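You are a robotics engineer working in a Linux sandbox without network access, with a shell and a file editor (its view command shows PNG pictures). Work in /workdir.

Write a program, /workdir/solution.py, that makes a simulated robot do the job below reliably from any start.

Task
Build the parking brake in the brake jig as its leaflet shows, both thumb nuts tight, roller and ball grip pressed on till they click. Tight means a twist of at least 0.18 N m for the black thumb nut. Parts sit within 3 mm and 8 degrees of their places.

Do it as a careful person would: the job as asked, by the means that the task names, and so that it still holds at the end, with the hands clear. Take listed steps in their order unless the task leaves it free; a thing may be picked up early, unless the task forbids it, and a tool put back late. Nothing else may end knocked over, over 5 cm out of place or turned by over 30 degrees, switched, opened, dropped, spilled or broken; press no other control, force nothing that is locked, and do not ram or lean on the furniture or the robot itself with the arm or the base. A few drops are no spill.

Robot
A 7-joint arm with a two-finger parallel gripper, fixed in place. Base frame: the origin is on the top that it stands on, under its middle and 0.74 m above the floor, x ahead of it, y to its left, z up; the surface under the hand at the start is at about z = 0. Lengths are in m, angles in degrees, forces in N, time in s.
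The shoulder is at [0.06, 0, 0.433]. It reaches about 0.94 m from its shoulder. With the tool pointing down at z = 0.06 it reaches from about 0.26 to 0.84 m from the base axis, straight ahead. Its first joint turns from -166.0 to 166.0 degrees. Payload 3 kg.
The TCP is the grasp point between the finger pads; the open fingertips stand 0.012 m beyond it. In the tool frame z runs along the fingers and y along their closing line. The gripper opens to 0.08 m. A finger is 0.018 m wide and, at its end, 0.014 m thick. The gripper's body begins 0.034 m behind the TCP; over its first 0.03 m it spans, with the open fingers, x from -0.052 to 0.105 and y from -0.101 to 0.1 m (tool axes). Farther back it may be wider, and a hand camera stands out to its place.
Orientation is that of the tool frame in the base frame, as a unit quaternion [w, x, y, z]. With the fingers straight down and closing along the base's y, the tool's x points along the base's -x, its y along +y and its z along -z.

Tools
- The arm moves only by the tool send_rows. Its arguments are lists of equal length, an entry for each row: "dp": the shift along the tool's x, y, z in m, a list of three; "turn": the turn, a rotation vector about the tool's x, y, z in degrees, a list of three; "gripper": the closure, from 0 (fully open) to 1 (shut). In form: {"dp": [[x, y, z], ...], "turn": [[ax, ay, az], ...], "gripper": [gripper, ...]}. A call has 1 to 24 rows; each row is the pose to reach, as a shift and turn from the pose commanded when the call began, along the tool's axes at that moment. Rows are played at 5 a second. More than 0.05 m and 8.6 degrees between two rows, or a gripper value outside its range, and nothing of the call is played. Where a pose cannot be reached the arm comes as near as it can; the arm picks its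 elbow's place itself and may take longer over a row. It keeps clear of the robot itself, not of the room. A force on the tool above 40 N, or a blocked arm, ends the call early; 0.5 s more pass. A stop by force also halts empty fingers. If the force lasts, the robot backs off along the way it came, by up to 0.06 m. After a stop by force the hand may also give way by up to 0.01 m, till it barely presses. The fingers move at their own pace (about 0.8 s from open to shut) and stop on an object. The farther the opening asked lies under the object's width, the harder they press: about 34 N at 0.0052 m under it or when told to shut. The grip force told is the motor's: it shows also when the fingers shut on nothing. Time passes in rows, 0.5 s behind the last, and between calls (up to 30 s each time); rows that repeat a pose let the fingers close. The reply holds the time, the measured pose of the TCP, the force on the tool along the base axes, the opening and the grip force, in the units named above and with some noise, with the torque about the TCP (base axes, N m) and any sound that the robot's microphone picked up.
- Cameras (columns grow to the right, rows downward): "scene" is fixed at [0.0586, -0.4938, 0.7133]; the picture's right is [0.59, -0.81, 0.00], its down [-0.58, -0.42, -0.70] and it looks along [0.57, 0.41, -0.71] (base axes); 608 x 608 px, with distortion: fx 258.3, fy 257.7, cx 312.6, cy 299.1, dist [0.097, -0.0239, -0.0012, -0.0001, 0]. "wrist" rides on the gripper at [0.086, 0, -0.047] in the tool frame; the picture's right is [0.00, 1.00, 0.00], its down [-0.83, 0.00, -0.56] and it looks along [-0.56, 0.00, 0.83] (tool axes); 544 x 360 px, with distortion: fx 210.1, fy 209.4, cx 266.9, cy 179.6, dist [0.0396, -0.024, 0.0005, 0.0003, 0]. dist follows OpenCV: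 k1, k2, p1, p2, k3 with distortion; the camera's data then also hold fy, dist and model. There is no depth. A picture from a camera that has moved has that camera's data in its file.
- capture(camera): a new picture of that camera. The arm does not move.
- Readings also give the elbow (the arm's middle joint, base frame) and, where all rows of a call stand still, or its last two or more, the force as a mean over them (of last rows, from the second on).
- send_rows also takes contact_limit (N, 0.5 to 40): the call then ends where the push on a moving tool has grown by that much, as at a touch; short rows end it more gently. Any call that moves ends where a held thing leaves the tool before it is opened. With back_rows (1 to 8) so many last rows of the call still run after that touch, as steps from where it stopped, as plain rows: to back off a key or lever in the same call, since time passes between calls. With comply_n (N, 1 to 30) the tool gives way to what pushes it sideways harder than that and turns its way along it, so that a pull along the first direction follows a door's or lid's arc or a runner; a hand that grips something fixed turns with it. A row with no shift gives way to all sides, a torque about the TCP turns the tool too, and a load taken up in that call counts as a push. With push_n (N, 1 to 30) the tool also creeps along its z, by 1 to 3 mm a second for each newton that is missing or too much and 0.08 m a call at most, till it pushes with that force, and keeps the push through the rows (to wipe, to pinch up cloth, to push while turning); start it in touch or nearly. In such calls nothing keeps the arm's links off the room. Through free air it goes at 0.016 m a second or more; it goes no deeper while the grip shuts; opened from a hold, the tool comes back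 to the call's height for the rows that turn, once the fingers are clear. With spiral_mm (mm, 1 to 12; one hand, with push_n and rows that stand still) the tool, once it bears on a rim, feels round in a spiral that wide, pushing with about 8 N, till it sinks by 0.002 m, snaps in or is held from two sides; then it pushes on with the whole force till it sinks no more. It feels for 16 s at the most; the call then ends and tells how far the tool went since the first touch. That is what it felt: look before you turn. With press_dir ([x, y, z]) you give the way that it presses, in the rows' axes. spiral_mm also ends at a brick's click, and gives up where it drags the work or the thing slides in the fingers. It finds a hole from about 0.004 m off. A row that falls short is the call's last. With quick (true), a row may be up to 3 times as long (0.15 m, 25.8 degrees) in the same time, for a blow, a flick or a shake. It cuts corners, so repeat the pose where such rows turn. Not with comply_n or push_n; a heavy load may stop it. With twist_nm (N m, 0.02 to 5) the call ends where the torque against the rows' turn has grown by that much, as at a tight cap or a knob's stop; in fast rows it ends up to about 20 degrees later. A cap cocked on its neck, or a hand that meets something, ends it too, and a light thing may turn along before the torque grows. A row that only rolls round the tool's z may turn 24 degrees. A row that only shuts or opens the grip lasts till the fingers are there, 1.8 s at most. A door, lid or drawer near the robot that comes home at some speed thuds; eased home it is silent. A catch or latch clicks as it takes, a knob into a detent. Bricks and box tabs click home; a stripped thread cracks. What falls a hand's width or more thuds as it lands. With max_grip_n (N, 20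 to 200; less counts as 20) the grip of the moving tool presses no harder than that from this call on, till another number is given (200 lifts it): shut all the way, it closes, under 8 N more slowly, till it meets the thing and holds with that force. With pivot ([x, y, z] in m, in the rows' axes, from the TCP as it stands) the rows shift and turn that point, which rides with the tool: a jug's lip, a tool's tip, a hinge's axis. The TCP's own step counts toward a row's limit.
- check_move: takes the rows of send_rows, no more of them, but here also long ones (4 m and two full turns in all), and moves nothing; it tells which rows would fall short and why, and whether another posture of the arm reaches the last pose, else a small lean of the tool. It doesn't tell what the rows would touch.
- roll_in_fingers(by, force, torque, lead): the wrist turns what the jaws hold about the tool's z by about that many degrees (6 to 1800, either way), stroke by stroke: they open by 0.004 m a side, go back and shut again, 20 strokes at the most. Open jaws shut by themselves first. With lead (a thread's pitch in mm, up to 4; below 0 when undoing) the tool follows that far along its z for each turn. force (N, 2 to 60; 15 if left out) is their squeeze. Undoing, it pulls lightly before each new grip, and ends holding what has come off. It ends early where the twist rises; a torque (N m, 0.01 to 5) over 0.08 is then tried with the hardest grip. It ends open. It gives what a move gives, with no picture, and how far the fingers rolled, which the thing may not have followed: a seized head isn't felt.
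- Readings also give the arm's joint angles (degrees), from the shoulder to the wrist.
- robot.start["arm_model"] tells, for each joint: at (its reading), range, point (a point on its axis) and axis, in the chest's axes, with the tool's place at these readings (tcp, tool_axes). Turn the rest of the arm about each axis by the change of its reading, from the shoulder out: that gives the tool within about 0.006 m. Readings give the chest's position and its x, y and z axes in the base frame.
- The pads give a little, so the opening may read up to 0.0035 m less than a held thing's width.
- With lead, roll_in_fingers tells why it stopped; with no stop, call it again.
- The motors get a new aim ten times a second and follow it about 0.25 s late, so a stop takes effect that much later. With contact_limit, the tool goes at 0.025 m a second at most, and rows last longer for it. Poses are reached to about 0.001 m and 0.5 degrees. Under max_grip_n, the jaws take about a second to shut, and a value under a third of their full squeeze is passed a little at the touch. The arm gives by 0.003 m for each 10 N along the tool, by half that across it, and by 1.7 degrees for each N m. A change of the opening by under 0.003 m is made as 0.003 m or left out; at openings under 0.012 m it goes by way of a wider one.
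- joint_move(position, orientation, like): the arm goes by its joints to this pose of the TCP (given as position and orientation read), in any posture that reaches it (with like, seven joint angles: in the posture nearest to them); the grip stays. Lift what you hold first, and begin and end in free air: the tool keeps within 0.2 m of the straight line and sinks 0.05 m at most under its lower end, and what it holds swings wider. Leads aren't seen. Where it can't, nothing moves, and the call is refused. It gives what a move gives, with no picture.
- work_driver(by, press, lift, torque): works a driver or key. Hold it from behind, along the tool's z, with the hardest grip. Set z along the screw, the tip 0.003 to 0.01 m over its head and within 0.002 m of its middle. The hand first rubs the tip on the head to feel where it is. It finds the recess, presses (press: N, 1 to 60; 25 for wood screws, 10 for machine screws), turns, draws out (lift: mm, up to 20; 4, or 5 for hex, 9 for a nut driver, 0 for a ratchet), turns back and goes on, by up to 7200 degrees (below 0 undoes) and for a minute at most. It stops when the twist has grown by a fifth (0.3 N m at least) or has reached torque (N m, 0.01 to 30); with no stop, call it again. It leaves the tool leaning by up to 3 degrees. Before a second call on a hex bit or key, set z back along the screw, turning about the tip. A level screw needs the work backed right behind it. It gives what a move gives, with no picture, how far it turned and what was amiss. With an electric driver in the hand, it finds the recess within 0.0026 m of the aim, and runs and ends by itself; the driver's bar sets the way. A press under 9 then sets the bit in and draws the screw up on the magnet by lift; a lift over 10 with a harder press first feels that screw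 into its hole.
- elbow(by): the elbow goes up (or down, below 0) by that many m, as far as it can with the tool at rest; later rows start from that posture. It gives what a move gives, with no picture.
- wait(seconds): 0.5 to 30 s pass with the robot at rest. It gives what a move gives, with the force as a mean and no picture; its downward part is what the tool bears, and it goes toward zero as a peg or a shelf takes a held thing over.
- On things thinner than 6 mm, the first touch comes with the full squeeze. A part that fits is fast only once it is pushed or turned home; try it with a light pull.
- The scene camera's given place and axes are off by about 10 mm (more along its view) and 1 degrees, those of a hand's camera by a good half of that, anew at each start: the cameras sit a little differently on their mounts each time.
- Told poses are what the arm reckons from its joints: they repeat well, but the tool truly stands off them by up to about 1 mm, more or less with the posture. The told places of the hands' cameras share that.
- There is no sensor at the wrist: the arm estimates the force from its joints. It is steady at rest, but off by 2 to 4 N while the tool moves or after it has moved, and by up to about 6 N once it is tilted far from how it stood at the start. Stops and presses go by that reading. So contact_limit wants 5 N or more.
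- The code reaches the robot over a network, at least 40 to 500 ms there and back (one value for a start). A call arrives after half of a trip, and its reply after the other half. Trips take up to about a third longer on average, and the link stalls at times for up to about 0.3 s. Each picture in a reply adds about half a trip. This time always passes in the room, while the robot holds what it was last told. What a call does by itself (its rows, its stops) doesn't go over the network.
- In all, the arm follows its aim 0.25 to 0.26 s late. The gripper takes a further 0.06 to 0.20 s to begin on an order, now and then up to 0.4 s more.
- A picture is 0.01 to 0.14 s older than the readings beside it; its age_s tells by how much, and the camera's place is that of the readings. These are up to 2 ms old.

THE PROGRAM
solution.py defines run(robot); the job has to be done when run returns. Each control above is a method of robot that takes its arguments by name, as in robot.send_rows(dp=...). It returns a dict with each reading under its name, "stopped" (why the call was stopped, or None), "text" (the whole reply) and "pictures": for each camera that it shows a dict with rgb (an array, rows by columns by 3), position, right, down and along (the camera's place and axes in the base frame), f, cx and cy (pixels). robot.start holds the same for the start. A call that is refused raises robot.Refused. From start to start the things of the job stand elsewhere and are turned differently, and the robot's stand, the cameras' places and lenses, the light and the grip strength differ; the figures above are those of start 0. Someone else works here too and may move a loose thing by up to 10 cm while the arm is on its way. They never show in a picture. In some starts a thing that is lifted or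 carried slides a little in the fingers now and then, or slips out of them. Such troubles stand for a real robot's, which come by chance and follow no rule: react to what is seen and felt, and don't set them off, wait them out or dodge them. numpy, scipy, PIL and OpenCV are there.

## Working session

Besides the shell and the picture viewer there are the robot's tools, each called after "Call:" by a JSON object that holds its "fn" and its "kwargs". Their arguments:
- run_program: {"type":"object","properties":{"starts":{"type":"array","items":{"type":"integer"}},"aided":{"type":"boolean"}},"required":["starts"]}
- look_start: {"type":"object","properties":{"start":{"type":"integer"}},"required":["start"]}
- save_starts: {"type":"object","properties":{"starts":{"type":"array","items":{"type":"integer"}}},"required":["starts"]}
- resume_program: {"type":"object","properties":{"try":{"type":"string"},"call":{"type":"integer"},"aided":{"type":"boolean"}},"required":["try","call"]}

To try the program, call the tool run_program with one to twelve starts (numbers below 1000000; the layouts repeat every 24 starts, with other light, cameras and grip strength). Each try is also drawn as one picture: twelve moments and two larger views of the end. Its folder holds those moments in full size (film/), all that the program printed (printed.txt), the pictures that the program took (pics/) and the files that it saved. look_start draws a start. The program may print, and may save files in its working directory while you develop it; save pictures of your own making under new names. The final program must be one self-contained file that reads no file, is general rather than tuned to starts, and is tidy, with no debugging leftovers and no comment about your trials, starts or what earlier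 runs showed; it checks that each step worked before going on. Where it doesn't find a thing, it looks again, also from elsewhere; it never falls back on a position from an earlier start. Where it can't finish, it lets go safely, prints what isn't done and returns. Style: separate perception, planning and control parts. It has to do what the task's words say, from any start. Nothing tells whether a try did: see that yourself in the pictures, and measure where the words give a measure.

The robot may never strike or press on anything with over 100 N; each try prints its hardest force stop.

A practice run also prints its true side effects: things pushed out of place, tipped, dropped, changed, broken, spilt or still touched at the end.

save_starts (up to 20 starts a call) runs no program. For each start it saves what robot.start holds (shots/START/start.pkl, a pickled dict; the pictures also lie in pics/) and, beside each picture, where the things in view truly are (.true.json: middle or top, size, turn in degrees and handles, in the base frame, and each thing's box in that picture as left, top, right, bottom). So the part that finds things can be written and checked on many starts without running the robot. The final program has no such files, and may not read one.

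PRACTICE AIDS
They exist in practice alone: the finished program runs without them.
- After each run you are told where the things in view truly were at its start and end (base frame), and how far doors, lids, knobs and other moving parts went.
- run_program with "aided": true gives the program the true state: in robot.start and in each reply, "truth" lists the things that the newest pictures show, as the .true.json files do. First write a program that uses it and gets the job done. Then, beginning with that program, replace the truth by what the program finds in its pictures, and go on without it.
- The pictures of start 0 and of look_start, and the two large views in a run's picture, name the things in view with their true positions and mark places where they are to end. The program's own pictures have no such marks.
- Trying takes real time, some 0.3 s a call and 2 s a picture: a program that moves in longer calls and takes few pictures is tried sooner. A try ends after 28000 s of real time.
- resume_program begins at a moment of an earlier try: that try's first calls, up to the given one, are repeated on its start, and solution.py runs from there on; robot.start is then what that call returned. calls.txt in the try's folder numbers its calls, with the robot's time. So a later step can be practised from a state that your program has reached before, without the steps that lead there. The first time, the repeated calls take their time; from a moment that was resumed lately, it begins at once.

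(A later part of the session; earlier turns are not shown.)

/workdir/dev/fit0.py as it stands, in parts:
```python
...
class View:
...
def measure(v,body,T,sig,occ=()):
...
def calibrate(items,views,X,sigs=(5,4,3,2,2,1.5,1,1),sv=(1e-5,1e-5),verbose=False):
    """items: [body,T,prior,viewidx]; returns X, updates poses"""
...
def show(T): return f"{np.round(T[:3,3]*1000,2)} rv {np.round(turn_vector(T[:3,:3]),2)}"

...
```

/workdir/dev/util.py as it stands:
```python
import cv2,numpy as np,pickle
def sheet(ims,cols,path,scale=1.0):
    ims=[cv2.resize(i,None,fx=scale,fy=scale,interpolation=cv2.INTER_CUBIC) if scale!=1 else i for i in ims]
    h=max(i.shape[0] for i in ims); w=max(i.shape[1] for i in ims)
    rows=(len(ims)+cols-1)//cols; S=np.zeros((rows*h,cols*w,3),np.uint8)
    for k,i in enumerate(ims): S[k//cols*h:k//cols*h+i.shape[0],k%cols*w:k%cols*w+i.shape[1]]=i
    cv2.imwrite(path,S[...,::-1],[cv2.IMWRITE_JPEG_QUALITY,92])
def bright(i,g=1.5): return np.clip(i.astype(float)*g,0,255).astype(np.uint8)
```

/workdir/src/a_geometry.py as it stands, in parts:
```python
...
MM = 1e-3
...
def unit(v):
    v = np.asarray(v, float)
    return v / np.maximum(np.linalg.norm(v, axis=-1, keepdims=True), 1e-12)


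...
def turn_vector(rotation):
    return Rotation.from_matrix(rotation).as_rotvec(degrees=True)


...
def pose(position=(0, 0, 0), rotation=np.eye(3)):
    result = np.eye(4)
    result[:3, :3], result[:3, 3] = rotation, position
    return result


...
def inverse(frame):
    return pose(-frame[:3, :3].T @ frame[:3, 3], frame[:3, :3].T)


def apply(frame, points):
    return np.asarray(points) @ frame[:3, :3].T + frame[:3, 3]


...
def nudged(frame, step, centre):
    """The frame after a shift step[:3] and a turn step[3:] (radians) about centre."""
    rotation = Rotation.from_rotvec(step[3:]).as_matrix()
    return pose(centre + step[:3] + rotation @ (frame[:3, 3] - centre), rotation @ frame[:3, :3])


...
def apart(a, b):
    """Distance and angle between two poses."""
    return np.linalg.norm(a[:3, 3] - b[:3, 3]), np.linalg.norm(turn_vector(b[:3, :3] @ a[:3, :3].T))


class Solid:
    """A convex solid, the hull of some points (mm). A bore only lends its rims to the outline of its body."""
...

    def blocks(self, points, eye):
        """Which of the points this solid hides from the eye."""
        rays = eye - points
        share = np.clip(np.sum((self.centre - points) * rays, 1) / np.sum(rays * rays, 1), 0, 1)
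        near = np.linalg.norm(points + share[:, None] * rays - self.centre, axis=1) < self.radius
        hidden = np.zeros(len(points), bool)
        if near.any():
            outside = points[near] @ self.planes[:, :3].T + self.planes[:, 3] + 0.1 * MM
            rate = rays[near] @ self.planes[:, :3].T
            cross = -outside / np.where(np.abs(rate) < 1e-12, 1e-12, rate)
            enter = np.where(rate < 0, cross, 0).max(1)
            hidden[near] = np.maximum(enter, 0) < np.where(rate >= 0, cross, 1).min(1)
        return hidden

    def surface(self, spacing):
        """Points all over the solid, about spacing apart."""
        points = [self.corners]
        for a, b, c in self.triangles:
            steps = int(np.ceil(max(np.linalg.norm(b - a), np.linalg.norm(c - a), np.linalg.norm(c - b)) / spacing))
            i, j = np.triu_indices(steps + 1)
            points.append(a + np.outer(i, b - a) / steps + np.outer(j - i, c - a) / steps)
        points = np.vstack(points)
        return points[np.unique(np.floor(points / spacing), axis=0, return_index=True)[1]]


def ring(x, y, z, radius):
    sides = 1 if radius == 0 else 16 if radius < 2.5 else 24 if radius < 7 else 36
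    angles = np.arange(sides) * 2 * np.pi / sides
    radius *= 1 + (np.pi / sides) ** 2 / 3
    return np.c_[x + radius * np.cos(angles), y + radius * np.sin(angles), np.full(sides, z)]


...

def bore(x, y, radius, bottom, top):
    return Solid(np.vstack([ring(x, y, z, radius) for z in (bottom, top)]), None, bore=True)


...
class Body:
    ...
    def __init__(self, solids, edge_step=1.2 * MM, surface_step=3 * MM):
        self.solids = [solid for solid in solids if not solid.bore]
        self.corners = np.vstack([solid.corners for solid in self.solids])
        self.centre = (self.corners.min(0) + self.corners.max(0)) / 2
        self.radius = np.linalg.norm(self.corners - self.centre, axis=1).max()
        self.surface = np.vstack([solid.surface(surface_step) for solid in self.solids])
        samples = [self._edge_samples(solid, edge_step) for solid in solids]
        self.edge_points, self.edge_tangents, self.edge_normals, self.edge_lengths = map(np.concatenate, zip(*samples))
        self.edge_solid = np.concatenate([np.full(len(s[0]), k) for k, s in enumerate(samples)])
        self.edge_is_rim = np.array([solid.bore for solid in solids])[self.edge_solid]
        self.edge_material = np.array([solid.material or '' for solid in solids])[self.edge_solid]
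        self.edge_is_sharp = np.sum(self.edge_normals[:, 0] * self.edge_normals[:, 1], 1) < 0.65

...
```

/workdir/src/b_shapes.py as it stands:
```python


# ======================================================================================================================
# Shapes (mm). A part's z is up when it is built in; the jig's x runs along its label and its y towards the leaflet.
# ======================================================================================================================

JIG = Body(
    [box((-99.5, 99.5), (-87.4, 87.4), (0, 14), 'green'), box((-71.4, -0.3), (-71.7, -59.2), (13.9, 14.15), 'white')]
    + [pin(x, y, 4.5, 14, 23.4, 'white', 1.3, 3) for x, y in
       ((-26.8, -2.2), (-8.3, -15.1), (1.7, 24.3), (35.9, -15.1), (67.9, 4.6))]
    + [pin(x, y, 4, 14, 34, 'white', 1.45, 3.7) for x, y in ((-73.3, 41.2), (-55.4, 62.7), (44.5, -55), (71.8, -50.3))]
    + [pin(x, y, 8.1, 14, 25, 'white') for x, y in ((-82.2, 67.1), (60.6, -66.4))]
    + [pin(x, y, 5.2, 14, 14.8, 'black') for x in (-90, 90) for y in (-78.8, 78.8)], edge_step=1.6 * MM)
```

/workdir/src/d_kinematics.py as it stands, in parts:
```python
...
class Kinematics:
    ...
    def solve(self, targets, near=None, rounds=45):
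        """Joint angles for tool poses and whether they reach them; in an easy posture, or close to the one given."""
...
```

```bash
cd /workdir
cd dev && cat > s2.py <<'E'
from fit0 import *
import glob,time
ns={}; exec(open('../src/a_geometry.py').read()+open('../src/b_shapes.py').read(),ns); JIG=ns['JIG']
out={}
for s in range(24,48):
    J,L=pickle.load(open(glob.glob(f'../runs/0*_start{s}/log.pkl')[0],'rb'))
    V=[View(l['pic']) for l in L]; vs=[v for v,l in zip(V,L) if l['name'] in('jig','top')]
    it=[JIG,J,np.array([.01,.01,.0003,.002,.002,.1]),range(len(vs))]
    t=time.time(); X=calibrate([it],vs,np.eye(4),sigs=(7,6,5,4,3,2,2,1.5,1,1),sv=(.0003,.0007))
    ms=[measure(v,JIG,it[1],1) for v in vs]
    print(s,show(X),'| J',show(it[1]),np.round([np.median(np.abs(m['d'])) for m in ms],2),round(time.time()-t,1))
    out[s]=(X,it[1])
pickle.dump(out,open('cal.pkl','wb'))
E
OMP_NUM_THREADS=1 python3 s2.py
```

```text
24 [-3.42  2.73  1.68] rv [ 0.1   0.59 -1.3 ] | J [ 3.6101e+02 -4.2530e+01  2.0000e-01] rv [-9.7000e-01 -9.0000e-02 -1.3379e+02] [0.48 0.3  0.75 0.29 0.76 0.35] 2.8
25 [ 2.14 -4.98 -4.6 ] rv [-1.03 -0.17  1.55] | J [394.34 -14.35   3.06] rv [-3.2000e-01 -1.1000e-01 -1.3654e+02] [0.31 0.28 0.64 0.54 0.48 0.49] 2.7
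26 [ 1.11  5.72 -0.85] rv [0.68 0.04 0.16] | J [ 4.9902e+02 -9.5660e+01  6.0000e-02] rv [-4.000e-02  4.000e-02 -4.486e+01] [0.41 0.26 0.25 0.26 0.31 0.26] 2.6
27 [-2.22  2.81 -4.41] rv [ 0.05  0.52 -0.07] | J [468.6  232.49  -0.77] rv [-0.3   0.49 -0.57] [0.4  0.29 0.47 0.63 0.76 0.47] 2.6
28 [-3.11  0.99 -0.15] rv [-0.37  0.44 -0.06] | J [399.38  -7.84   1.39] rv [   0.39    0.45 -134.9 ] [0.33 0.41 0.76 0.46 0.62 0.45] 2.5
29 [-0.84  3.89  0.82] rv [0.54 0.61 0.05] | J [ 2.8487e+02 -1.2051e+02  6.0000e-02] rv [-6.000e-02  3.500e-01 -8.999e+01] [0.33 0.23 0.29 0.23 0.25] 2.2
30 [-0.77 -0.39 -1.63] rv [0.34 0.47 0.78] | J [423.76 277.31  -1.68] rv [-0.33 -0.03 -0.73] [0.42 0.27 0.28 0.5  0.67 0.56] 2.6
31 [ 1.62  1.09 -6.32] rv [ 0.41 -0.23  0.67] | J [285.14 280.39  -0.32] rv [  0.25   0.15 -90.35] [0.37 0.26 0.25 0.26 0.3  0.62] 2.6
32 [ 1.63 -2.41  4.06] rv [-0.44  0.35  0.48] | J [469.04 132.01  -1.23] rv [-0.21 -0.28 -0.4 ] [0.33 0.27 0.44 0.51 0.57 0.7 ] 2.5
33 [ 4.98  0.4  -6.84] rv [ 0.51 -0.83  0.79] | J [294.24 278.95  -0.99] rv [ 4.000e-02 -8.000e-02 -9.195e+01] [0.45 0.78 0.27 0.75 0.7  0.8 ] 2.6
34 [  1.52  -2.43 -10.04] rv [-0.02 -0.33 -0.14] | J [ 3.6338e+02 -3.8720e+01 -4.0000e-02] rv [-7.0000e-02  3.8000e-01 -1.3461e+02] [0.37 0.26 0.27 0.26 0.27 0.4 ] 2.7
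35 [4.85 0.19 6.6 ] rv [0.14 0.04 0.62] | J [418.97 181.37  -0.52] rv [-0.26  0.1  -0.49] [0.39 0.4  0.46 0.74 0.7  0.43] 2.7
36 [4.18 1.44 5.3 ] rv [ 0.14 -0.17 -1.12] | J [4.2893e+02 2.7348e+02 4.0000e-02] rv [ 0.03 -1.26  0.29] [0.58 0.59 0.77 0.6  0.64 0.52] 2.6
37 [ 0.17  0.46 -5.35] rv [0.39 0.45 0.22] | J [ 4.9787e+02 -9.5950e+01  6.0000e-02] rv [ -0.11   0.14 -44.75] [0.3  0.23 0.27 0.23 0.3  0.26] 2.6
38 [ 3.05 -1.43  0.19] rv [ 0.08 -0.38  0.57] | J [4.2091e+02 2.8482e+02 1.7000e-01] rv [-0.24  0.06 -0.09] [0.32 0.27 0.32 0.28 0.29 0.26] 2.6
39 [ 3.27 -0.22 -1.87] rv [-0.23 -0.04  0.37] | J [284.28 279.92   0.57] rv [ -0.19   0.2  -90.16] [0.29 0.25 0.23 0.27 0.35 0.33] 2.7
40 [ 2.32  1.62 -1.88] rv [-0.52 -0.3   0.92] | J [282.96 179.73  -0.36] rv [ -0.12   0.24 -90.25] [0.29 0.24 0.45 1.   0.41 0.45] 2.5
41 [ 0.96  0.98 -6.12] rv [-0.24  0.43 -0.66] | J [ 3.9837e+02 -3.5100e+00  1.5000e-01] rv [ 5.0000e-02  4.0000e-01 -1.3489e+02] [0.32 0.27 0.28 0.28 0.31 0.33] 2.5
42 [ 2.56 -3.62 -6.96] rv [-0.2  -0.23  0.32] | J [4.7010e+02 2.3414e+02 1.9000e-01] rv [-0.23  0.07 -0.29] [0.34 0.24 0.32 0.23 0.32 0.26] 2.5
43 [  5.73   1.42 -12.58] rv [ 0.34 -0.28  0.55] | J [471.69 231.29   0.89] rv [-0.37  0.16 -0.59] [0.41 0.25 0.32 0.51 0.55 0.25] 2.4
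44 [-0.62  3.9   0.52] rv [ 0.92  0.42 -2.15] | J [357.65 -44.34  -0.89] rv [  -0.72   -0.92 -133.07] [0.43 0.61 0.56 0.66 0.57 0.61] 2.5
45 [  0.34   1.13 -12.1 ] rv [ 0.43  0.01 -0.22] | J [ 4.9844e+02 -9.5350e+01  1.1000e-01] rv [ -0.12   0.25 -44.87] [0.3  0.24 0.31 0.23 0.28 0.24] 2.5
46 [ 2.12 -1.55 -1.2 ] rv [-0.37 -0.57  0.19] | J [4.2028e+02 2.8357e+02 3.0000e-02] rv [-0.15  0.11 -0.68] [0.24 0.23 0.31 0.24 0.26 0.26] 2.4
47 [ 3.58  2.82 -7.56] rv [-0.16 -0.11  0.13] | J [4.2078e+02 2.8426e+02 5.0000e-02] rv [-0.12  0.08 -0.54] [0.37 0.29 0.44 0.28 0.42 0.3 ] 2.4
```

```bash
cd /workdir/dev && cat > s3.py <<'E'
# colour scatter, normalised by the bench colour of each picture
from fit0 import *
import glob
cal=pickle.load(open('cal.pkl','rb'))
rows=[]; H=[np.zeros((400,400)),np.zeros((400,400))]
for s in range(24,48):
    J,L=pickle.load(open(glob.glob(f'../runs/0*_start{s}/log.pkl')[0],'rb'))
    r=[]
    for l in L:
        im=cv2.GaussianBlur(l['pic']['rgb'].astype(np.float32),(0,0),1)[:250].reshape(-1,3)+4
        a=np.log(im[:,2]/im[:,0]); g=np.log(im[:,1]/np.sqrt(im[:,0]*im[:,2]))
        sel=(a>.15)&(a<.75)&(abs(g)<.15)&(im[:,1]>45)
        b=np.median(im[sel],0); r.append(b)
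        n=np.log(im/b); A=n[:,2]-n[:,0]; G=n[:,1]-(n[:,0]+n[:,2])/2; Lm=n.mean(1)
        H[0]+=np.histogram2d(-G,A,400,[[-.7,.9],[-2.4,1.2]])[0]; H[1]+=np.histogram2d(-Lm,A,400,[[-1,2.5],[-2.4,1.2]])[0]
    r=np.array(r); f=np.median([l['pic']['rgb'][335:345,60:75].reshape(-1,3).mean(0) for l in L],0)
    print(s,np.round(np.median(r,0)),'G range',r[:,1].min().round(),r[:,1].max().round(),'logB/R',np.round(np.percentile(np.log(r[:,2]/r[:,0]),[0,100]),2),'finger',f.round(), 'noise',np.std((L[0]['pic']['rgb'].astype(np.float32)-cv2.medianBlur(L[0]['pic']['rgb'],5)).clip(-12,12)).round(1))
ims=[cv2.applyColorMap((np.log1p(h)/np.log1p(h.max())*255).astype(np.uint8),cv2.COLORMAP_TURBO)[...,::-1].copy() for h in H]
for im,(y0,y1) in zip(ims,((-.7,.9),(-1,2.5))):
    for a in np.arange(-2,1.1,.5): x=int((a+2.4)/3.6*400); im[:,x]=im[:,x]//2+100; cv2.putText(im,f'{a:.1f}',(x-12,395),0,.35,(255,255,255))
    for a in np.arange(-1,2.6,.5):
        y=int((a-y0)/(y1-y0)*400)
        if 0<=y<400: im[y]=im[y]//2+100; cv2.putText(im,f'{-a:.1f}',(0,y+10),0,.35,(255,255,255))
sheet(ims,2,'v/a.jpg',1.5)
E
OMP_NUM_THREADS=1 python3 s3.py
```

```text
24 [105. 116. 126.] G range 102.0 139.0 logB/R [0.18 0.19] finger [150. 146. 142.] noise 2.4
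25 [75. 83. 93.] G range 74.0 100.0 logB/R [0.2  0.22] finger [61. 59. 58.] noise 2.9
26 [ 85.  97. 105.] G range 85.0 107.0 logB/R [0.21 0.23] finger [132. 132. 129.] noise 2.1
27 [ 85.  96. 102.] G range 89.0 108.0 logB/R [0.17 0.19] finger [133. 132. 125.] noise 1.9
28 [ 89. 101. 115.] G range 90.0 112.0 logB/R [0.24 0.26] finger [125. 125. 126.] noise 2.8
29 [ 78.  88. 100.] G range 83.0 99.0 logB/R [0.24 0.25] finger [108. 107. 109.] noise 2.8
30 [101. 118. 134.] G range 103.0 131.0 logB/R [0.26 0.29] finger [182. 184. 188.] noise 2.8
31 [ 92. 104. 118.] G range 89.0 108.0 logB/R [0.24 0.26] finger [174. 173. 175.] noise 2.9
32 [ 98. 112. 121.] G range 100.0 125.0 logB/R [0.2  0.22] finger [90. 90. 86.] noise 3.1
33 [75. 89. 99.] G range 81.0 95.0 logB/R [0.27 0.29] finger [60. 61. 60.] noise 2.5
34 [ 84.  94. 104.] G range 81.0 101.0 logB/R [0.21 0.22] finger [123. 122. 120.] noise 2.6
35 [103. 114. 124.] G range 107.0 122.0 logB/R [0.18 0.2 ] finger [95. 92. 88.] noise 2.7
36 [ 89. 104. 115.] G range 94.0 115.0 logB/R [0.24 0.26] finger [139. 143. 142.] noise 3.0
37 [ 87.  98. 104.] G range 89.0 112.0 logB/R [0.18 0.2 ] finger [153. 152. 147.] noise 2.5
38 [ 86.  96. 103.] G range 93.0 104.0 logB/R [0.18 0.19] finger [141. 140. 135.] noise 2.5
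39 [ 94. 103. 110.] G range 72.0 120.0 logB/R [0.15 0.18] finger [163. 156. 149.] noise 3.7
40 [104. 119. 129.] G range 96.0 130.0 logB/R [0.19 0.22] finger [163. 163. 158.] noise 3.3
41 [ 85. 103. 122.] G range 88.0 109.0 logB/R [0.35 0.36] finger [139. 147. 156.] noise 2.6
42 [104. 116. 125.] G range 108.0 124.0 logB/R [0.18 0.2 ] finger [156. 156. 152.] noise 2.5
43 [104. 123. 142.] G range 109.0 140.0 logB/R [0.31 0.32] finger [157. 164. 169.] noise 3.3
44 [ 79.  91. 101.] G range 79.0 103.0 logB/R [0.23 0.25] finger [135. 136. 133.] noise 2.5
45 [102. 120. 141.] G range 102.0 136.0 logB/R [0.31 0.33] finger [148. 154. 163.] noise 2.7
46 [ 93. 108. 120.] G range 93.0 118.0 logB/R [0.25 0.27] finger [162. 166. 165.] noise 2.7
47 [ 83.  98. 112.] G range 93.0 112.0 logB/R [0.29 0.31] finger [140. 145. 148.] noise 2.6
```

View /workdir/dev/v/a.jpg

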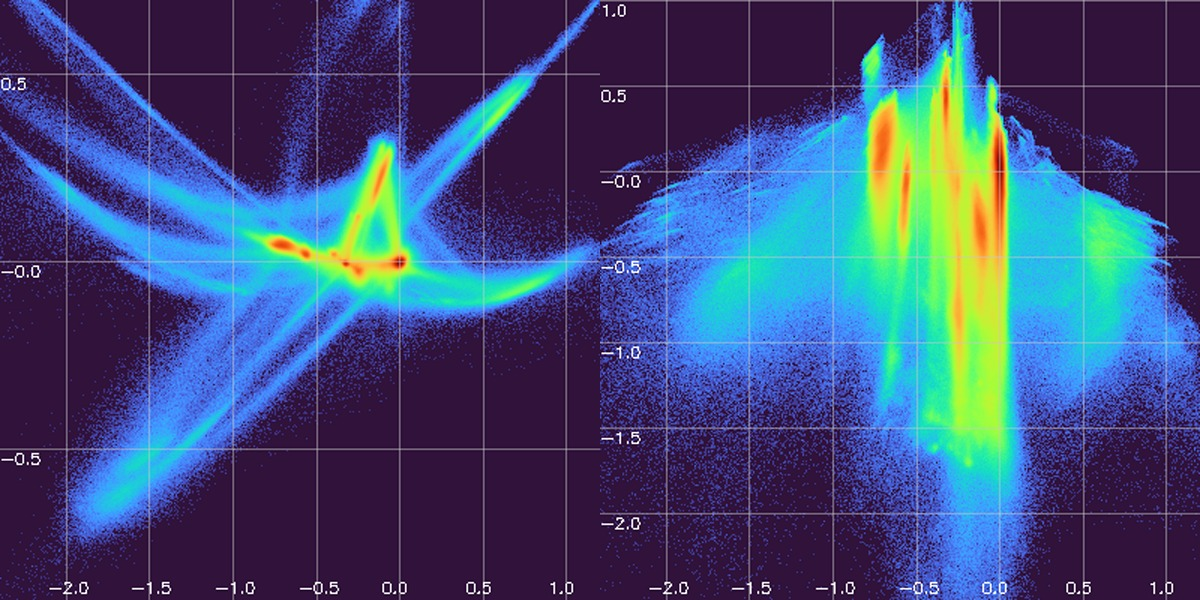

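```bash
cd /workdir && cat > src/c1_views.py <<'E'


# ======================================================================================================================
# Perception: pictures, colours and edges
# ======================================================================================================================

def ramp(value, none, full):
    return np.clip((value - none) / (full - none), 0, 1)


def bench_colour(rgb):
    """The colour of the blue-grey bench, against which all other colours are judged."""
    pixels = cv2.GaussianBlur(rgb.astype(np.float32), (0, 0), 1.5)[::2, ::2].reshape(-1, 3) + 4
    blueness = np.log(pixels[:, 2] / pixels[:, 0])
    plain = (np.abs(np.log(pixels[:, 1] ** 2 / (pixels[:, 0] * pixels[:, 2]))) < 0.25) & (pixels[:, 1] > 35)
    counts, edges = np.histogram(blueness[plain], 120, (-0.3, 0.9))
    counts = np.convolve(counts, np.ones(5), 'same')
    bluest = np.flatnonzero(counts > 0.25 * counts.max())[-1]
    peak = edges[max(0, bluest - 8) + counts[max(0, bluest - 8):].argmax()]
    return np.median(pixels[plain & (np.abs(blueness - peak) < 0.04)], 0)


# How much a pixel looks like each material, from its blueness, greenness and lightness (logarithms; bench = 0).
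MATERIALS = {
    'bench': lambda b, g, v: ramp(np.abs(b), 0.16, 0.08) * ramp(np.abs(g), 0.12, 0.06),
    'wood': lambda b, g, v: ramp(np.abs(b + 0.7), 0.3, 0.16) * ramp(np.abs(g - 0.05), 0.14, 0.08),
    'green': lambda b, g, v: ramp(g, 0.07, 0.15) * ramp(np.abs(b + 0.13), 0.4, 0.25),
    'blue': lambda b, g, v: ramp(b, 0.15, 0.4) * ramp(g, 0.25, 0.1),
    'red': lambda b, g, v: ramp(g - 0.1 * b, -0.03, -0.15) * ramp(b, -0.4, -0.7),
    'orange': lambda b, g, v: ramp(b, -0.9, -1.2) * ramp(g - 0.1 * b, -0.15, -0.03),
    'black': lambda b, g, v: ramp(np.abs(b + 0.25), 0.2 - 0.1 * v, 0.1 - 0.06 * v) * ramp(g, 0.13, 0.06)
    * ramp(v, -0.15, -0.45),
    'grey': lambda b, g, v: ramp(np.abs(b + 0.29), 0.23, 0.13) * ramp(np.abs(g), 0.12, 0.06) * ramp(v, -1.1, -0.7)}


class View:
    """One picture with its camera."""

    def __init__(self, picture, bench, mounting=np.eye(4)):
        self.rgb, self.bench = picture['rgb'], bench
        axes = Rotation.from_matrix(np.c_[picture['right'], picture['down'], picture['along']]).as_matrix()
        self.told = pose(picture['position'], axes)
        self.pose = self.told @ mounting
        self.focal, self.centre = np.array([picture['f'], picture['fy']]), np.array([picture['cx'], picture['cy']])
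        self.distortion = np.array(picture['dist'], float)
        self.image = cv2.GaussianBlur(self.rgb.astype(np.float32), (0, 0), 0.6)
        self.hand = []
        self._likeness = {}

    @property
    def eye(self):
        return self.pose[:3, 3]

    def likeness(self, material):
        if material not in self._likeness:
            logs = np.log((self.image + 4) / self.bench.astype(np.float32))
            blueness, greenness = logs[..., 2] - logs[..., 0], logs[..., 1] - (logs[..., 0] + logs[..., 2]) / 2
            self._likeness[material] = MATERIALS[material](blueness, greenness, logs.mean(2)).astype(np.float32)
        return self._likeness[material]
E
cd dev && cat > lib.py <<'E'
import sys,glob,pickle,time,os
sys.path[:0]=['/workdir/dev']
from util import *
_src=''.join(open(f).read() for f in sorted(glob.glob('/workdir/src/*.py')))
open('/workdir/dev/_all.py','w').write(_src)
from _all import *
np.set_printoptions(suppress=True,linewidth=170,precision=2)
def survey(s): return pickle.load(open(glob.glob(f'/workdir/runs/0[01][09]_start{s}/log.pkl')[0],'rb'))
def show(T): return f"{np.round(T[:3,3]*1000,2)} rv {np.round(turn_vector(T[:3,:3]),2)}"
COL=dict(bench=(70,100,140),wood=(200,170,110),green=(0,130,0),blue=(0,0,255),red=(255,0,0),orange=(255,130,0),black=(0,0,0),grey=(255,255,255))
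def classmap(v):
    L=np.stack([v.likeness(m) for m in COL]+[np.full(v.rgb.shape[:2],.3)],2)
    return (L/L.sum(2,keepdims=True))**2@np.array(list(COL.values())+[(255,0,255)])/((L/L.sum(2,keepdims=True))**2).sum(2,keepdims=True)
E
cat > s4.py <<'E'
from lib import *
ims=[]
for s,k in ((25,1),(39,6),(41,3),(33,1)):
    J,L=survey(s); b=bench_colour(L[0]['pic']['rgb']); print(b); v=View(L[k]['pic'],b); ims+=[v.rgb,classmap(v).astype(np.uint8)]
sheet(ims,2,'v/a.jpg',1.3)
E
OMP_NUM_THREADS=1 python3 s4.py
```

```text
[ 88.88  98.2  109.63]
[ 93.28 101.64 107.55]
[ 83.89 101.69 120.27]
[ 79.75  94.81 105.85]
```

View /workdir/dev/v/a.jpg

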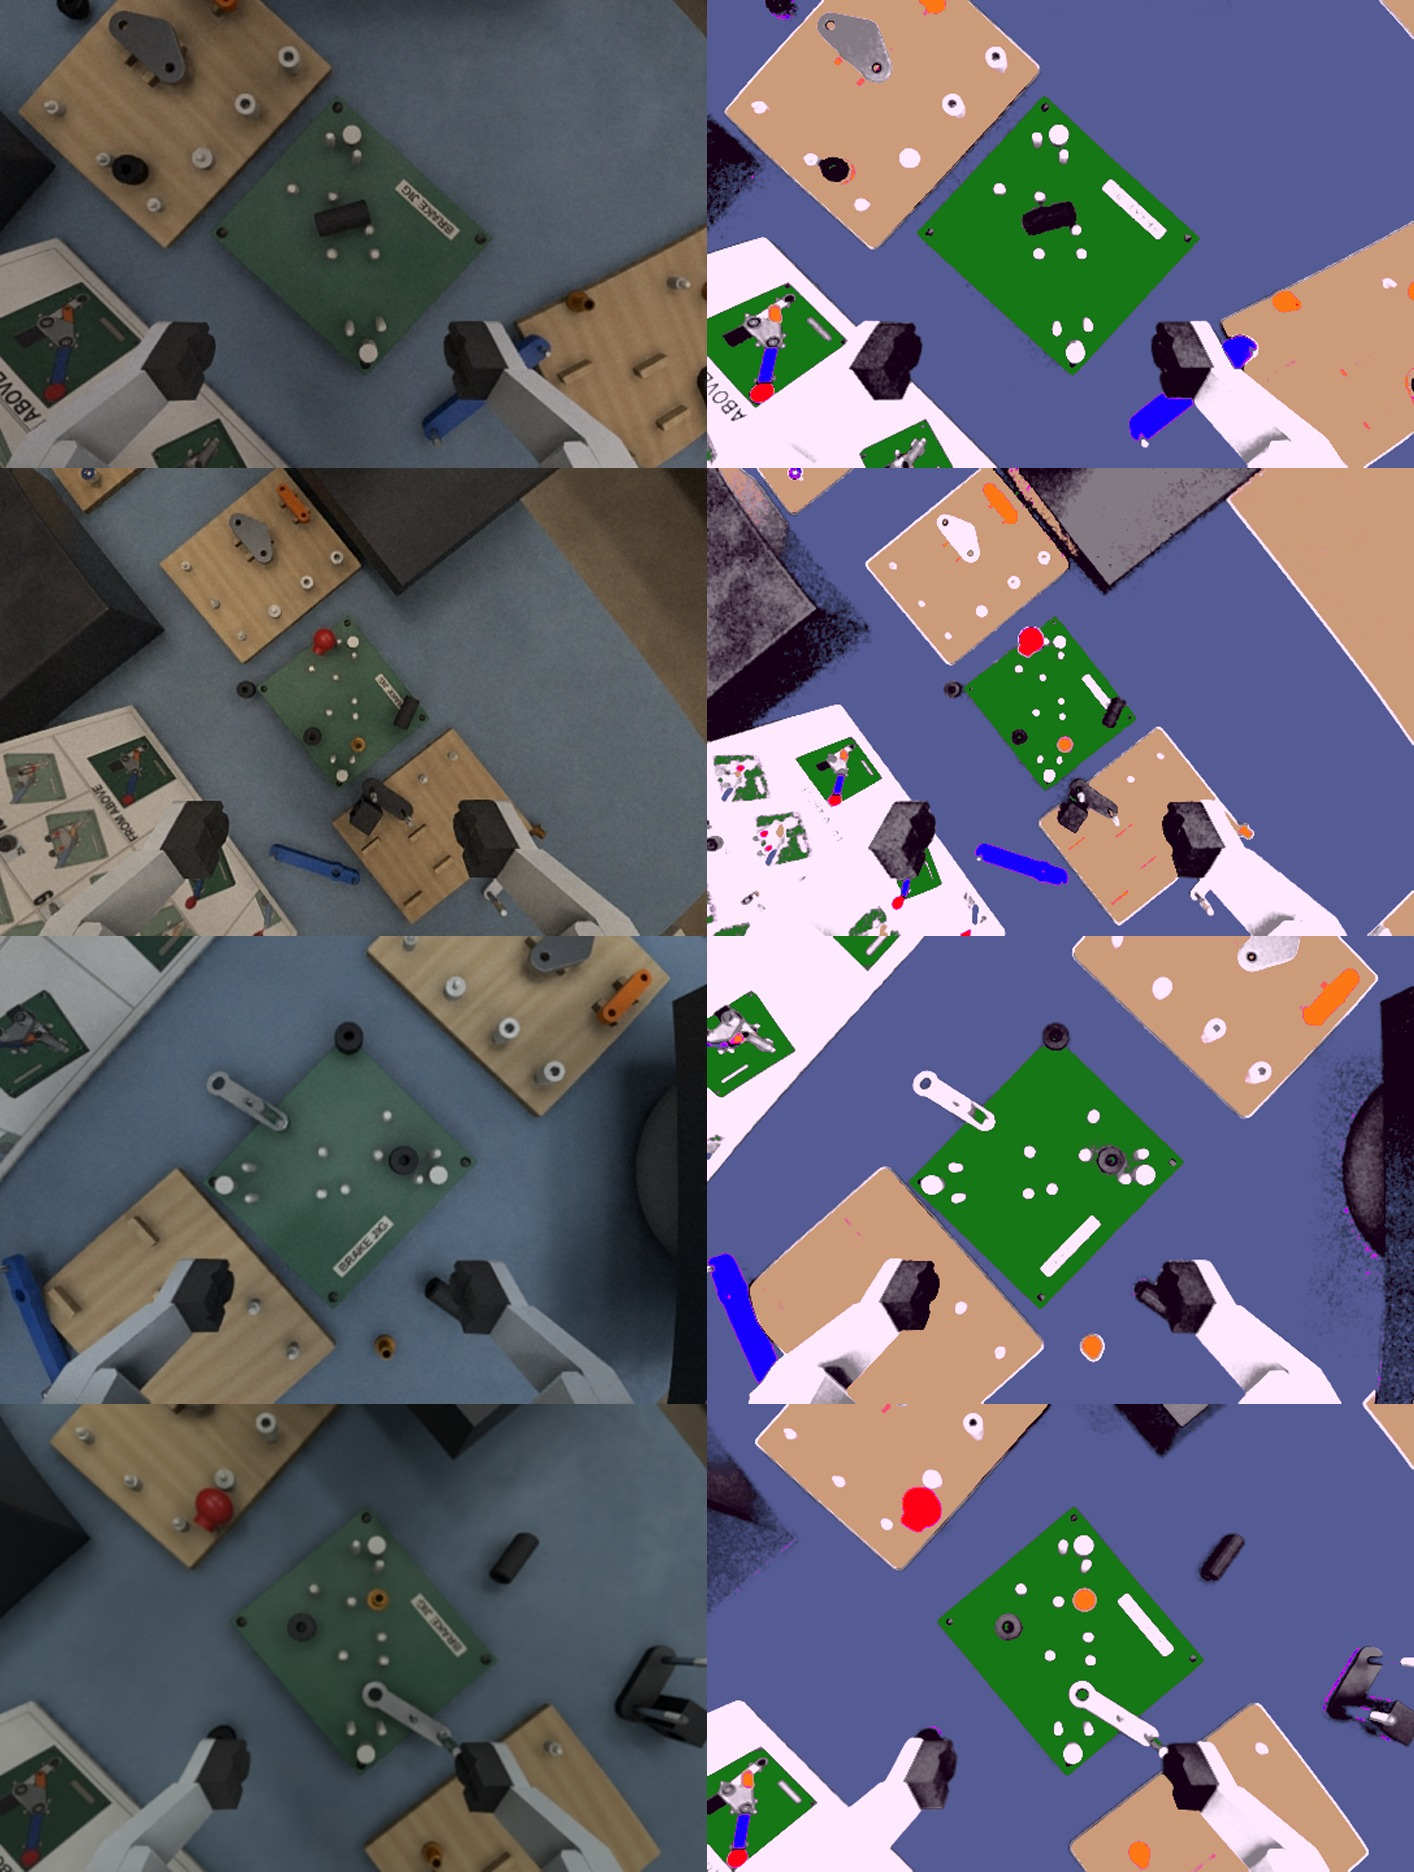

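```bash
cd /workdir && cat >> src/c1_views.py <<'E'

    def project(self, points):
        """Pixels of points, and which of them lie inside the picture."""
        local = apply(inverse(self.pose), points)
        flat = local[..., :2] / np.maximum(local[..., 2:], 5 * MM)
        x, y = flat[..., 0], flat[..., 1]
        k1, k2, p1, p2, k3 = self.distortion
        r2 = np.minimum(x * x + y * y, 3.0)
        bent = flat * (1 + r2 * (k1 + r2 * (k2 + r2 * k3)))[..., None]
        bent += np.stack([2 * p1 * x * y + p2 * (r2 + 2 * x * x), p1 * (r2 + 2 * y * y) + 2 * p2 * x * y], -1)
        pixels = bent * self.focal + self.centre
        size = np.array(self.rgb.shape[1::-1])
        return pixels, (local[..., 2] > 0.02) & np.all((pixels > 3) & (pixels < size - 4), -1)

    def pixel_rates(self, points):
        """How the pixels of points move with them (n x 2 x 3)."""
        local = apply(inverse(self.pose), points)
        rates = self.pose[:3, :2].T[None] - (local[:, :2] / local[:, 2:])[:, :, None] * self.pose[:3, 2]
        return rates * (self.focal / local[:, 2:])[:, :, None]

    def sees(self, points, others=()):
        """Which points lie in the picture and are hidden neither by the fingers nor by the other things."""
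        shown = self.project(points)[1]
        for body, frame in itertools.chain(self.hand, others):
            back = inverse(frame)
            if shown.any() and body.may_block(apply(back, points), apply(back, self.eye)):
                shown[shown] = ~body.blocks(apply(back, points[shown]), apply(back, self.eye))
        return shown


def sample(image, pixels):
    """Image values at a grid of pixels."""
    return cv2.remap(image, pixels.astype(np.float32), None, cv2.INTER_LINEAR, borderMode=cv2.BORDER_REPLICATE)


class Outline:
    """The edges that a body shows in one view, to be matched with the picture's edges."""

    def __init__(self, view, body, frame, others=(), most=400):
        index, contour = body.outline(apply(inverse(frame), view.eye))
        stride = 1 + len(index) // most
        index, contour = index[::stride], contour[::stride]
        self.whole = body.edge_lengths[index].sum() * stride
        shown = view.sees(apply(frame, body.edge_points[index]), others)
        self.view, self.contour, index = view, contour[shown], index[shown]
        self.points, self.tangents = body.edge_points[index], body.edge_tangents[index]
        self.outward, self.lengths = body.edge_normals[index].sum(1), body.edge_lengths[index] * stride
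        self.materials = body.edge_material[index]

    def match(self, frame, reach):
        """Per sample: its place, its pixel rate across the edge, the offset to the edge seen, a weight, its length."""
        if not len(self.points):
            return np.zeros((0, 3)), np.zeros((0, 3)), np.zeros(0), np.zeros(0), np.zeros(0)
        view, points = self.view, apply(frame, self.points)
        pixels, rates = view.project(points)[0], view.pixel_rates(points)
        along = np.einsum('nij,nj->ni', rates, self.tangents @ frame[:3, :3].T)
        lengths, along = np.linalg.norm(along, axis=1) * self.lengths, unit(along)
        across = np.c_[along[:, 1], -along[:, 0]]
        across *= np.where(np.einsum('ni,nij,nj->n', across, rates, self.outward @ frame[:3, :3].T) < 0, -1, 1)[:, None]
        steps = np.arange(-np.ceil(5 * reach) - 4, np.ceil(5 * reach) + 5) * 0.5
        grid = pixels[:, None] + steps[:, None] * across[:, None]
        colours = sample(view.image, grid + 0.6 * along[:, None]) + sample(view.image, grid - 0.6 * along[:, None])
        contrast = np.linalg.norm(colours[:, 2:] - colours[:, :-2], axis=2)[:, 2:-2] * (50 / view.bench[1])
        likeness = np.zeros(grid.shape[:2], np.float32)
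        for material in set(self.materials):
            rows = self.materials == material
            likeness[rows] = sample(view.likeness(material), grid[rows])
        inside, outside, steps = likeness[:, :-6], likeness[:, 6:], steps[3:-3]
        fits = np.where(self.contour[:, None], inside * (1 - 0.7 * outside), 0.35 * np.maximum(inside, outside)) + 0.02
        before, middle, after = contrast[:, :-2], contrast[:, 1:-1], contrast[:, 2:]
        strength = ((middle > before) & (middle >= after)) * fits[:, 1:-1] * middle ** 2 / (middle ** 2 + 7 ** 2)
        best = np.arange(len(points)), (strength * np.exp(-0.5 * (steps[1:-1] / reach) ** 2)).argmax(1)
        bend = np.minimum(before[best] - 2 * middle[best] + after[best], -1e-6)
        offsets = steps[1:-1][best[1]] + np.clip(0.25 * (before[best] - after[best]) / bend, -0.3, 0.3)
        weights = lengths * strength[best] / (1 + (offsets / (0.8 * reach)) ** 2)
        return points, np.einsum('ni,nij->nj', across, rates), offsets, weights, lengths


def motion_rates(points, rates, centre):
    """How the samples' offsets change with a shift of their body and its turn about centre."""
    return np.c_[rates, np.cross(points - centre, rates)]


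def fit_pose(body, frame, views, others=(), slack=(0.01,) * 3 + (0.4,) * 3, reaches=(3, 2, 2, 1.5, 1, 1), axes=np.eye(3),
             most=400):
    """The pose near frame at which the body's edges lie on the pictures' edges.

    slack tells how far it may shift along the axes and turn about them (m, radians)."""
    both = np.kron(np.eye(2), axes)
    stiffness, moved = both @ np.diag(1 / np.square(slack)) @ both.T, np.zeros(6)
    outlines, drawn_at = [], None
    for reach in reaches:
        if drawn_at is None or apart(frame, drawn_at)[0] > 2 * MM or apart(frame, drawn_at)[1] > 2:
            outlines, drawn_at = [Outline(view, body, frame, others, most) for view in views], frame
        centre, normal, pull = apply(frame, body.centre), stiffness.copy(), -stiffness @ moved
        for outline in outlines:
            points, rates, offsets, weights, _ = outline.match(frame, reach)
            jacobian = motion_rates(points, rates, centre)
            normal += jacobian.T @ (jacobian * weights[:, None]) / reach
            pull += jacobian.T @ (weights * offsets) / reach
        step = np.linalg.solve(normal, pull)
        frame, moved = nudged(frame, step, centre), moved + step
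    return frame


def agreement(body, frame, views, others=(), most=400):
    """The share of the body's contour that the pictures bear out, and how many whole outlines that rests on."""
    found = length = shown = 0
    for view in views:
        outline = Outline(view, body, frame, others, most)
        *_, weights, lengths = outline.match(frame, 1.2)
        found, length = found + weights[outline.contour].sum(), length + lengths[outline.contour].sum()
        shown += outline.lengths.sum() / max(outline.whole, 1e-9)
    return found / max(length, 1e-9), shown


def calibrate(views, jig, mounting, reaches):
    """The jig's pose and the true seat of the hand camera (as a change of its told pose), from views of the jig."""
    count, moved = len(views), np.zeros(12 + 6 * len(views))
    for reach in reaches:
        play = np.array([0.4 * MM] * 3 + [0.001] * 3) * (1 if reach < 1.6 else 2 * reach)
        slack = np.r_[[0.008] * 3, [0.02] * 3, 0.02, 0.02, 0.3 * MM, 0.002, 0.002, 0.2, np.tile(play, count)]
        normal, pull = np.diag(slack ** -2), -moved * slack ** -2
        for k, view in enumerate(views):
            own = slice(12 + 6 * k, 18 + 6 * k)
            view.pose = nudged(view.told @ mounting, moved[own], jig[:3, 3])
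            points, rates, offsets, weights, _ = Outline(view, JIG, jig).match(jig, reach)
            jacobian = np.zeros((len(points), len(moved)))
            jacobian[:, :6] = -motion_rates(points, rates, view.eye) @ np.kron(np.eye(2), view.pose[:3, :3])
            jacobian[:, 6:12] = motion_rates(points, rates, jig[:3, 3])
            jacobian[:, own] = -jacobian[:, 6:12]
            normal += jacobian.T @ (jacobian * weights[:, None])
            pull += jacobian.T @ (weights * offsets)
        step = np.linalg.solve(normal, pull)
        moved += step
        mounting, jig = mounting @ nudged(np.eye(4), step[:6], np.zeros(3)), nudged(jig, step[6:12], jig[:3, 3])
    for view in views:
        view.pose = view.told @ mounting
    return jig, mounting
E
python3 - <<'E'
import re
p='/workdir/src/a_geometry.py'; s=open(p).read()
s=s.replace('''def bore(x, y, radius, bottom, top):
    return Solid(np.vstack([ring(x, y, z, radius) for z in (bottom, top)]), None, bore=True)''','''def bore(x, y, radius, bottom, top, material):
    return Solid(np.vstack([ring(x, y, z, radius) for z in (bottom, top)]), material, bore=True)''')
s=s.replace('''    def blocks(self, points, eye):
        return np.any([solid.blocks(points, eye) for solid in self.solids], axis=0)
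''','''    def may_block(self, points, eye):
        rays = eye - points
        share = np.clip(np.sum((self.centre - points) * rays, 1) / np.sum(rays * rays, 1), 0, 1)
        return np.linalg.norm(points + share[:, None] * rays - self.centre, axis=1).min() < self.radius

    def blocks(self, points, eye):
        """Which of the points the body hides from the eye."""
        rays = eye - points
        offsets = self.solid_centres[:, None] - points
        share = np.clip(np.sum(offsets * rays, 2) / np.sum(rays * rays, 1), 0, 1)
        near = np.linalg.norm(share[..., None] * rays - offsets, axis=2) < self.solid_radii[:, None]
        hidden = np.zeros(len(points), bool)
        for solid, rows in zip(self.solids, near):
            if rows.any():
                hidden[rows] |= solid.blocks(points[rows], rays[rows])
        return hidden
''')
a=s.index("    def blocks(self, points, eye):\n        \"\"\"Which of the points this solid hides"); b=s.index("    def surface(self, spacing)")
s=s[:a]+'''    def blocks(self, points, rays):
        """Which of the rays from the points pass through the solid."""
        outside = points @ self.planes[:, :3].T + self.planes[:, 3] + 0.1 * MM
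        rate = rays @ self.planes[:, :3].T
        cross = -outside / np.where(np.abs(rate) < 1e-12, 1e-12, rate)
        return np.maximum(np.where(rate < 0, cross, 0).max(1), 0) < np.where(rate >= 0, cross, 1).min(1)

'''+s[b:]
s=s.replace('''        self.surface = np.vstack(''','''        self.solid_centres = np.array([solid.centre for solid in self.solids])
        self.solid_radii = np.array([solid.radius for solid in self.solids])
        self.surface = np.vstack(''')
open(p,'w').write(s)
p='/workdir/src/b_shapes.py'; s=open(p).read(); s=s.replace("'white'","'grey'"); open(p,'w').write(s)
E
cd dev && cat > s2.py <<'E'
from lib import *
for s in range(0,24,4):
    st=pickle.load(open(f'../shots/{s}/start.pkl','rb')); w,x,y,z=st['orientation']; T=pose(st['position'],Rotation.from_quat([x,y,z,w]).as_matrix())
    v=View(st['pictures']['wrist'],np.ones(3)); print(show(inverse(T)@v.told),st['orientation'],v.focal,v.centre)
out={}
for s in range(24,48):
    J,L=survey(s); b=bench_colour(L[0]['pic']['rgb'])
    vs=[View(l['pic'],b) for l in L if l['name'] in('jig','top')]
    t=time.time(); J,X=calibrate(vs,J,np.eye(4),(8,6,4,3,2,2,1.5,1,1,1))
    print(s,show(X),'| J',show(J),np.round([agreement(JIG,J,[v])[0] for v in vs],2),round(time.time()-t,1))
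    out[s]=(X,J,b)
pickle.dump(out,open('cal.pkl','wb'))
E
OMP_NUM_THREADS=1 python3 s2.py
```

```text
[ 86.2   0.1 -47.7] rv [-26.74 -26.83  87.1 ] [0.0, 0.0, 1.0, 0.0] [210.1 209.4] [266.9 179.6]
[ 85.4   0.2 -47.7] rv [-26.93 -26.78  87.16] [0.0, 0.0, 1.0, 0.0] [210.1 209.4] [266.9 179.6]
[ 85.9   0.3 -47.6] rv [-26.83 -26.86  87.07] [0.0, 0.0, 1.0, 0.0] [210.1 209.4] [266.9 179.6]
[ 85.2   0.1 -47.6] rv [-26.85 -26.8   87.09] [0.0, 0.0, 1.0, 0.0] [210.1 209.4] [266.9 179.6]
[ 86.3    0.13 -47.4 ] rv [-26.75 -26.75  87.01] [0.0, 0.001, 1.0, 0.0] [210.1 209.4] [266.9 179.6]
[ 85.4  -0.1 -47.6] rv [-26.78 -26.79  87.08] [0.0, 0.0, 1.0, 0.0] [210.1 209.4] [266.9 179.6]
24 [-1.24  1.29  1.64] rv [-0.84  0.34 -0.33] | J [363.71 -39.76  -0.11] rv [   0.25    0.1  -134.86] [0.41 0.5  0.49 0.46 0.4  0.42] 0.4
25 [4.99 1.9  0.27] rv [-0.37  0.31  0.04] | J [397.96  -4.95   0.09] rv [   0.11    0.04 -135.13] [0.51 0.52 0.34 0.4  0.27 0.46] 0.4
26 [ 0.98  5.82 -0.89] rv [0.7  0.06 0.06] | J [499.05 -95.73   0.02] rv [ -0.04   0.07 -44.76] [0.44 0.46 0.44 0.49 0.51 0.59] 0.4
27 [-0.34  6.03 -6.53] rv [ 0.    0.7  -0.23] | J [470.59 235.4    0.05] rv [-0.16  0.2  -0.36] [0.47 0.48 0.46 0.46 0.47 0.6 ] 0.4
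28 [0.27 7.81 2.97] rv [0.33 0.41 0.01] | J [399.5   -3.08   0.08] rv [   0.08    0.1  -134.96] [0.46 0.47 0.53 0.47 0.37 0.5 ] 0.4
29 [-1.06  3.82  0.95] rv [0.51 0.64 0.04] | J [ 284.81 -120.59   -0.01] rv [ -0.03   0.37 -89.98] [0.52 0.55 0.56 0.55 0.6 ] 0.3
30 [ 5.18 -3.82 -5.96] rv [0.21 0.47 0.26] | J [419.23 284.26  -0.13] rv [-0.09  0.33 -0.28] [0.63 0.64 0.59 0.65 0.48 0.68] 0.4
31 [ 1.82 -0.17 -7.35] rv [ 0.15 -0.25  0.37] | J [285.13 281.12  -0.04] rv [  0.28   0.29 -90.  ] [0.51 0.57 0.63 0.56 0.48 0.51] 0.4
32 [6.89 0.72 1.9 ] rv [-0.26  0.18 -0.08] | J [470.73 135.49   0.08] rv [-0.01  0.21  0.1 ] [0.51 0.5  0.42 0.54 0.53 0.6 ] 0.4
33 [ -2.92  -5.49 -11.29] rv [ 0.13  0.25 -0.73] | J [284.26 280.06   0.06] rv [ -0.01   0.22 -90.  ] [0.53 0.45 0.6  0.48 0.41 0.53] 0.4
34 [ 1.64 -2.68 -9.69] rv [-0.08 -0.36  0.07] | J [363.23 -38.84  -0.14] rv [   0.04    0.41 -134.85] [0.49 0.55 0.63 0.53 0.56 0.55] 0.4
35 [7.49 1.1  7.27] rv [-0.01  0.04  0.54] | J [419.94 183.83   0.05] rv [-0.16  0.26 -0.4 ] [0.41 0.42 0.39 0.42 0.44 0.53] 0.4
36 [ 4.73 -2.69 -6.75] rv [0.62 0.61 0.03] | J [420.52 283.61   0.55] rv [-0.15  0.24 -0.36] [0.51 0.45 0.42 0.26 0.27 0.33] 0.4
37 [ 0.01  0.53 -5.41] rv [0.4  0.47 0.1 ] | J [497.9  -96.02   0.04] rv [ -0.09   0.14 -44.63] [0.54 0.57 0.5  0.6  0.6  0.65] 0.4
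38 [ 2.74 -2.16  0.46] rv [-0.08 -0.31  0.48] | J [420.86 284.82   0.05] rv [-0.13  0.16  0.01] [0.64 0.59 0.51 0.57 0.54 0.67] 0.4
39 [ 2.96 -1.3  -1.15] rv [-0.47  0.03  0.22] | J [284.45 280.04   0.41] rv [  0.03   0.15 -90.03] [0.54 0.5  0.6  0.5  0.47 0.49] 0.4
40 [ 0.62  1.03 -1.  ] rv [-0.84  0.07  0.51] | J [283.98 179.85   0.08] rv [  0.05   0.39 -89.84] [0.51 0.51 0.54 0.49 0.54 0.55] 0.4
41 [ 0.9   0.2  -5.73] rv [-0.4   0.42 -0.65] | J [398.48  -3.58   0.04] rv [   0.25    0.39 -134.9 ] [0.51 0.5  0.6  0.46 0.42 0.52] 0.4
42 [ 2.73 -3.53 -6.99] rv [-0.18 -0.27  0.38] | J [470.19 234.13   0.16] rv [-0.21  0.11 -0.36] [0.53 0.59 0.47 0.61 0.58 0.69] 0.4
43 [  8.49   0.56 -11.84] rv [ 0.31 -0.24  0.4 ] | J [470.6  234.62   0.09] rv [-0.14  0.17 -0.47] [0.47 0.55 0.44 0.54 0.56 0.66] 0.4
44 [ 5.6   3.11 -7.54] rv [-0.4   0.08 -0.23] | J [363.11 -38.55  -0.11] rv [   0.23    0.28 -134.96] [0.49 0.51 0.57 0.52 0.51 0.47] 0.4
45 [  0.35   0.86 -11.97] rv [ 0.37  0.02 -0.26] | J [498.37 -95.28   0.06] rv [ -0.04   0.27 -44.81] [0.54 0.6  0.53 0.62 0.6  0.7 ] 0.4
46 [ 2.02 -1.95 -0.8 ] rv [-0.48 -0.54  0.1 ] | J [420.19 283.78  -0.08] rv [-0.05  0.21 -0.6 ] [0.57 0.63 0.49 0.61 0.58 0.68] 0.4
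47 [ 3.49  2.98 -7.39] rv [-0.13 -0.11  0.19] | J [420.88 284.34  -0.01] rv [-0.12  0.19 -0.61] [0.5  0.46 0.4  0.48 0.44 0.56] 0.3
```

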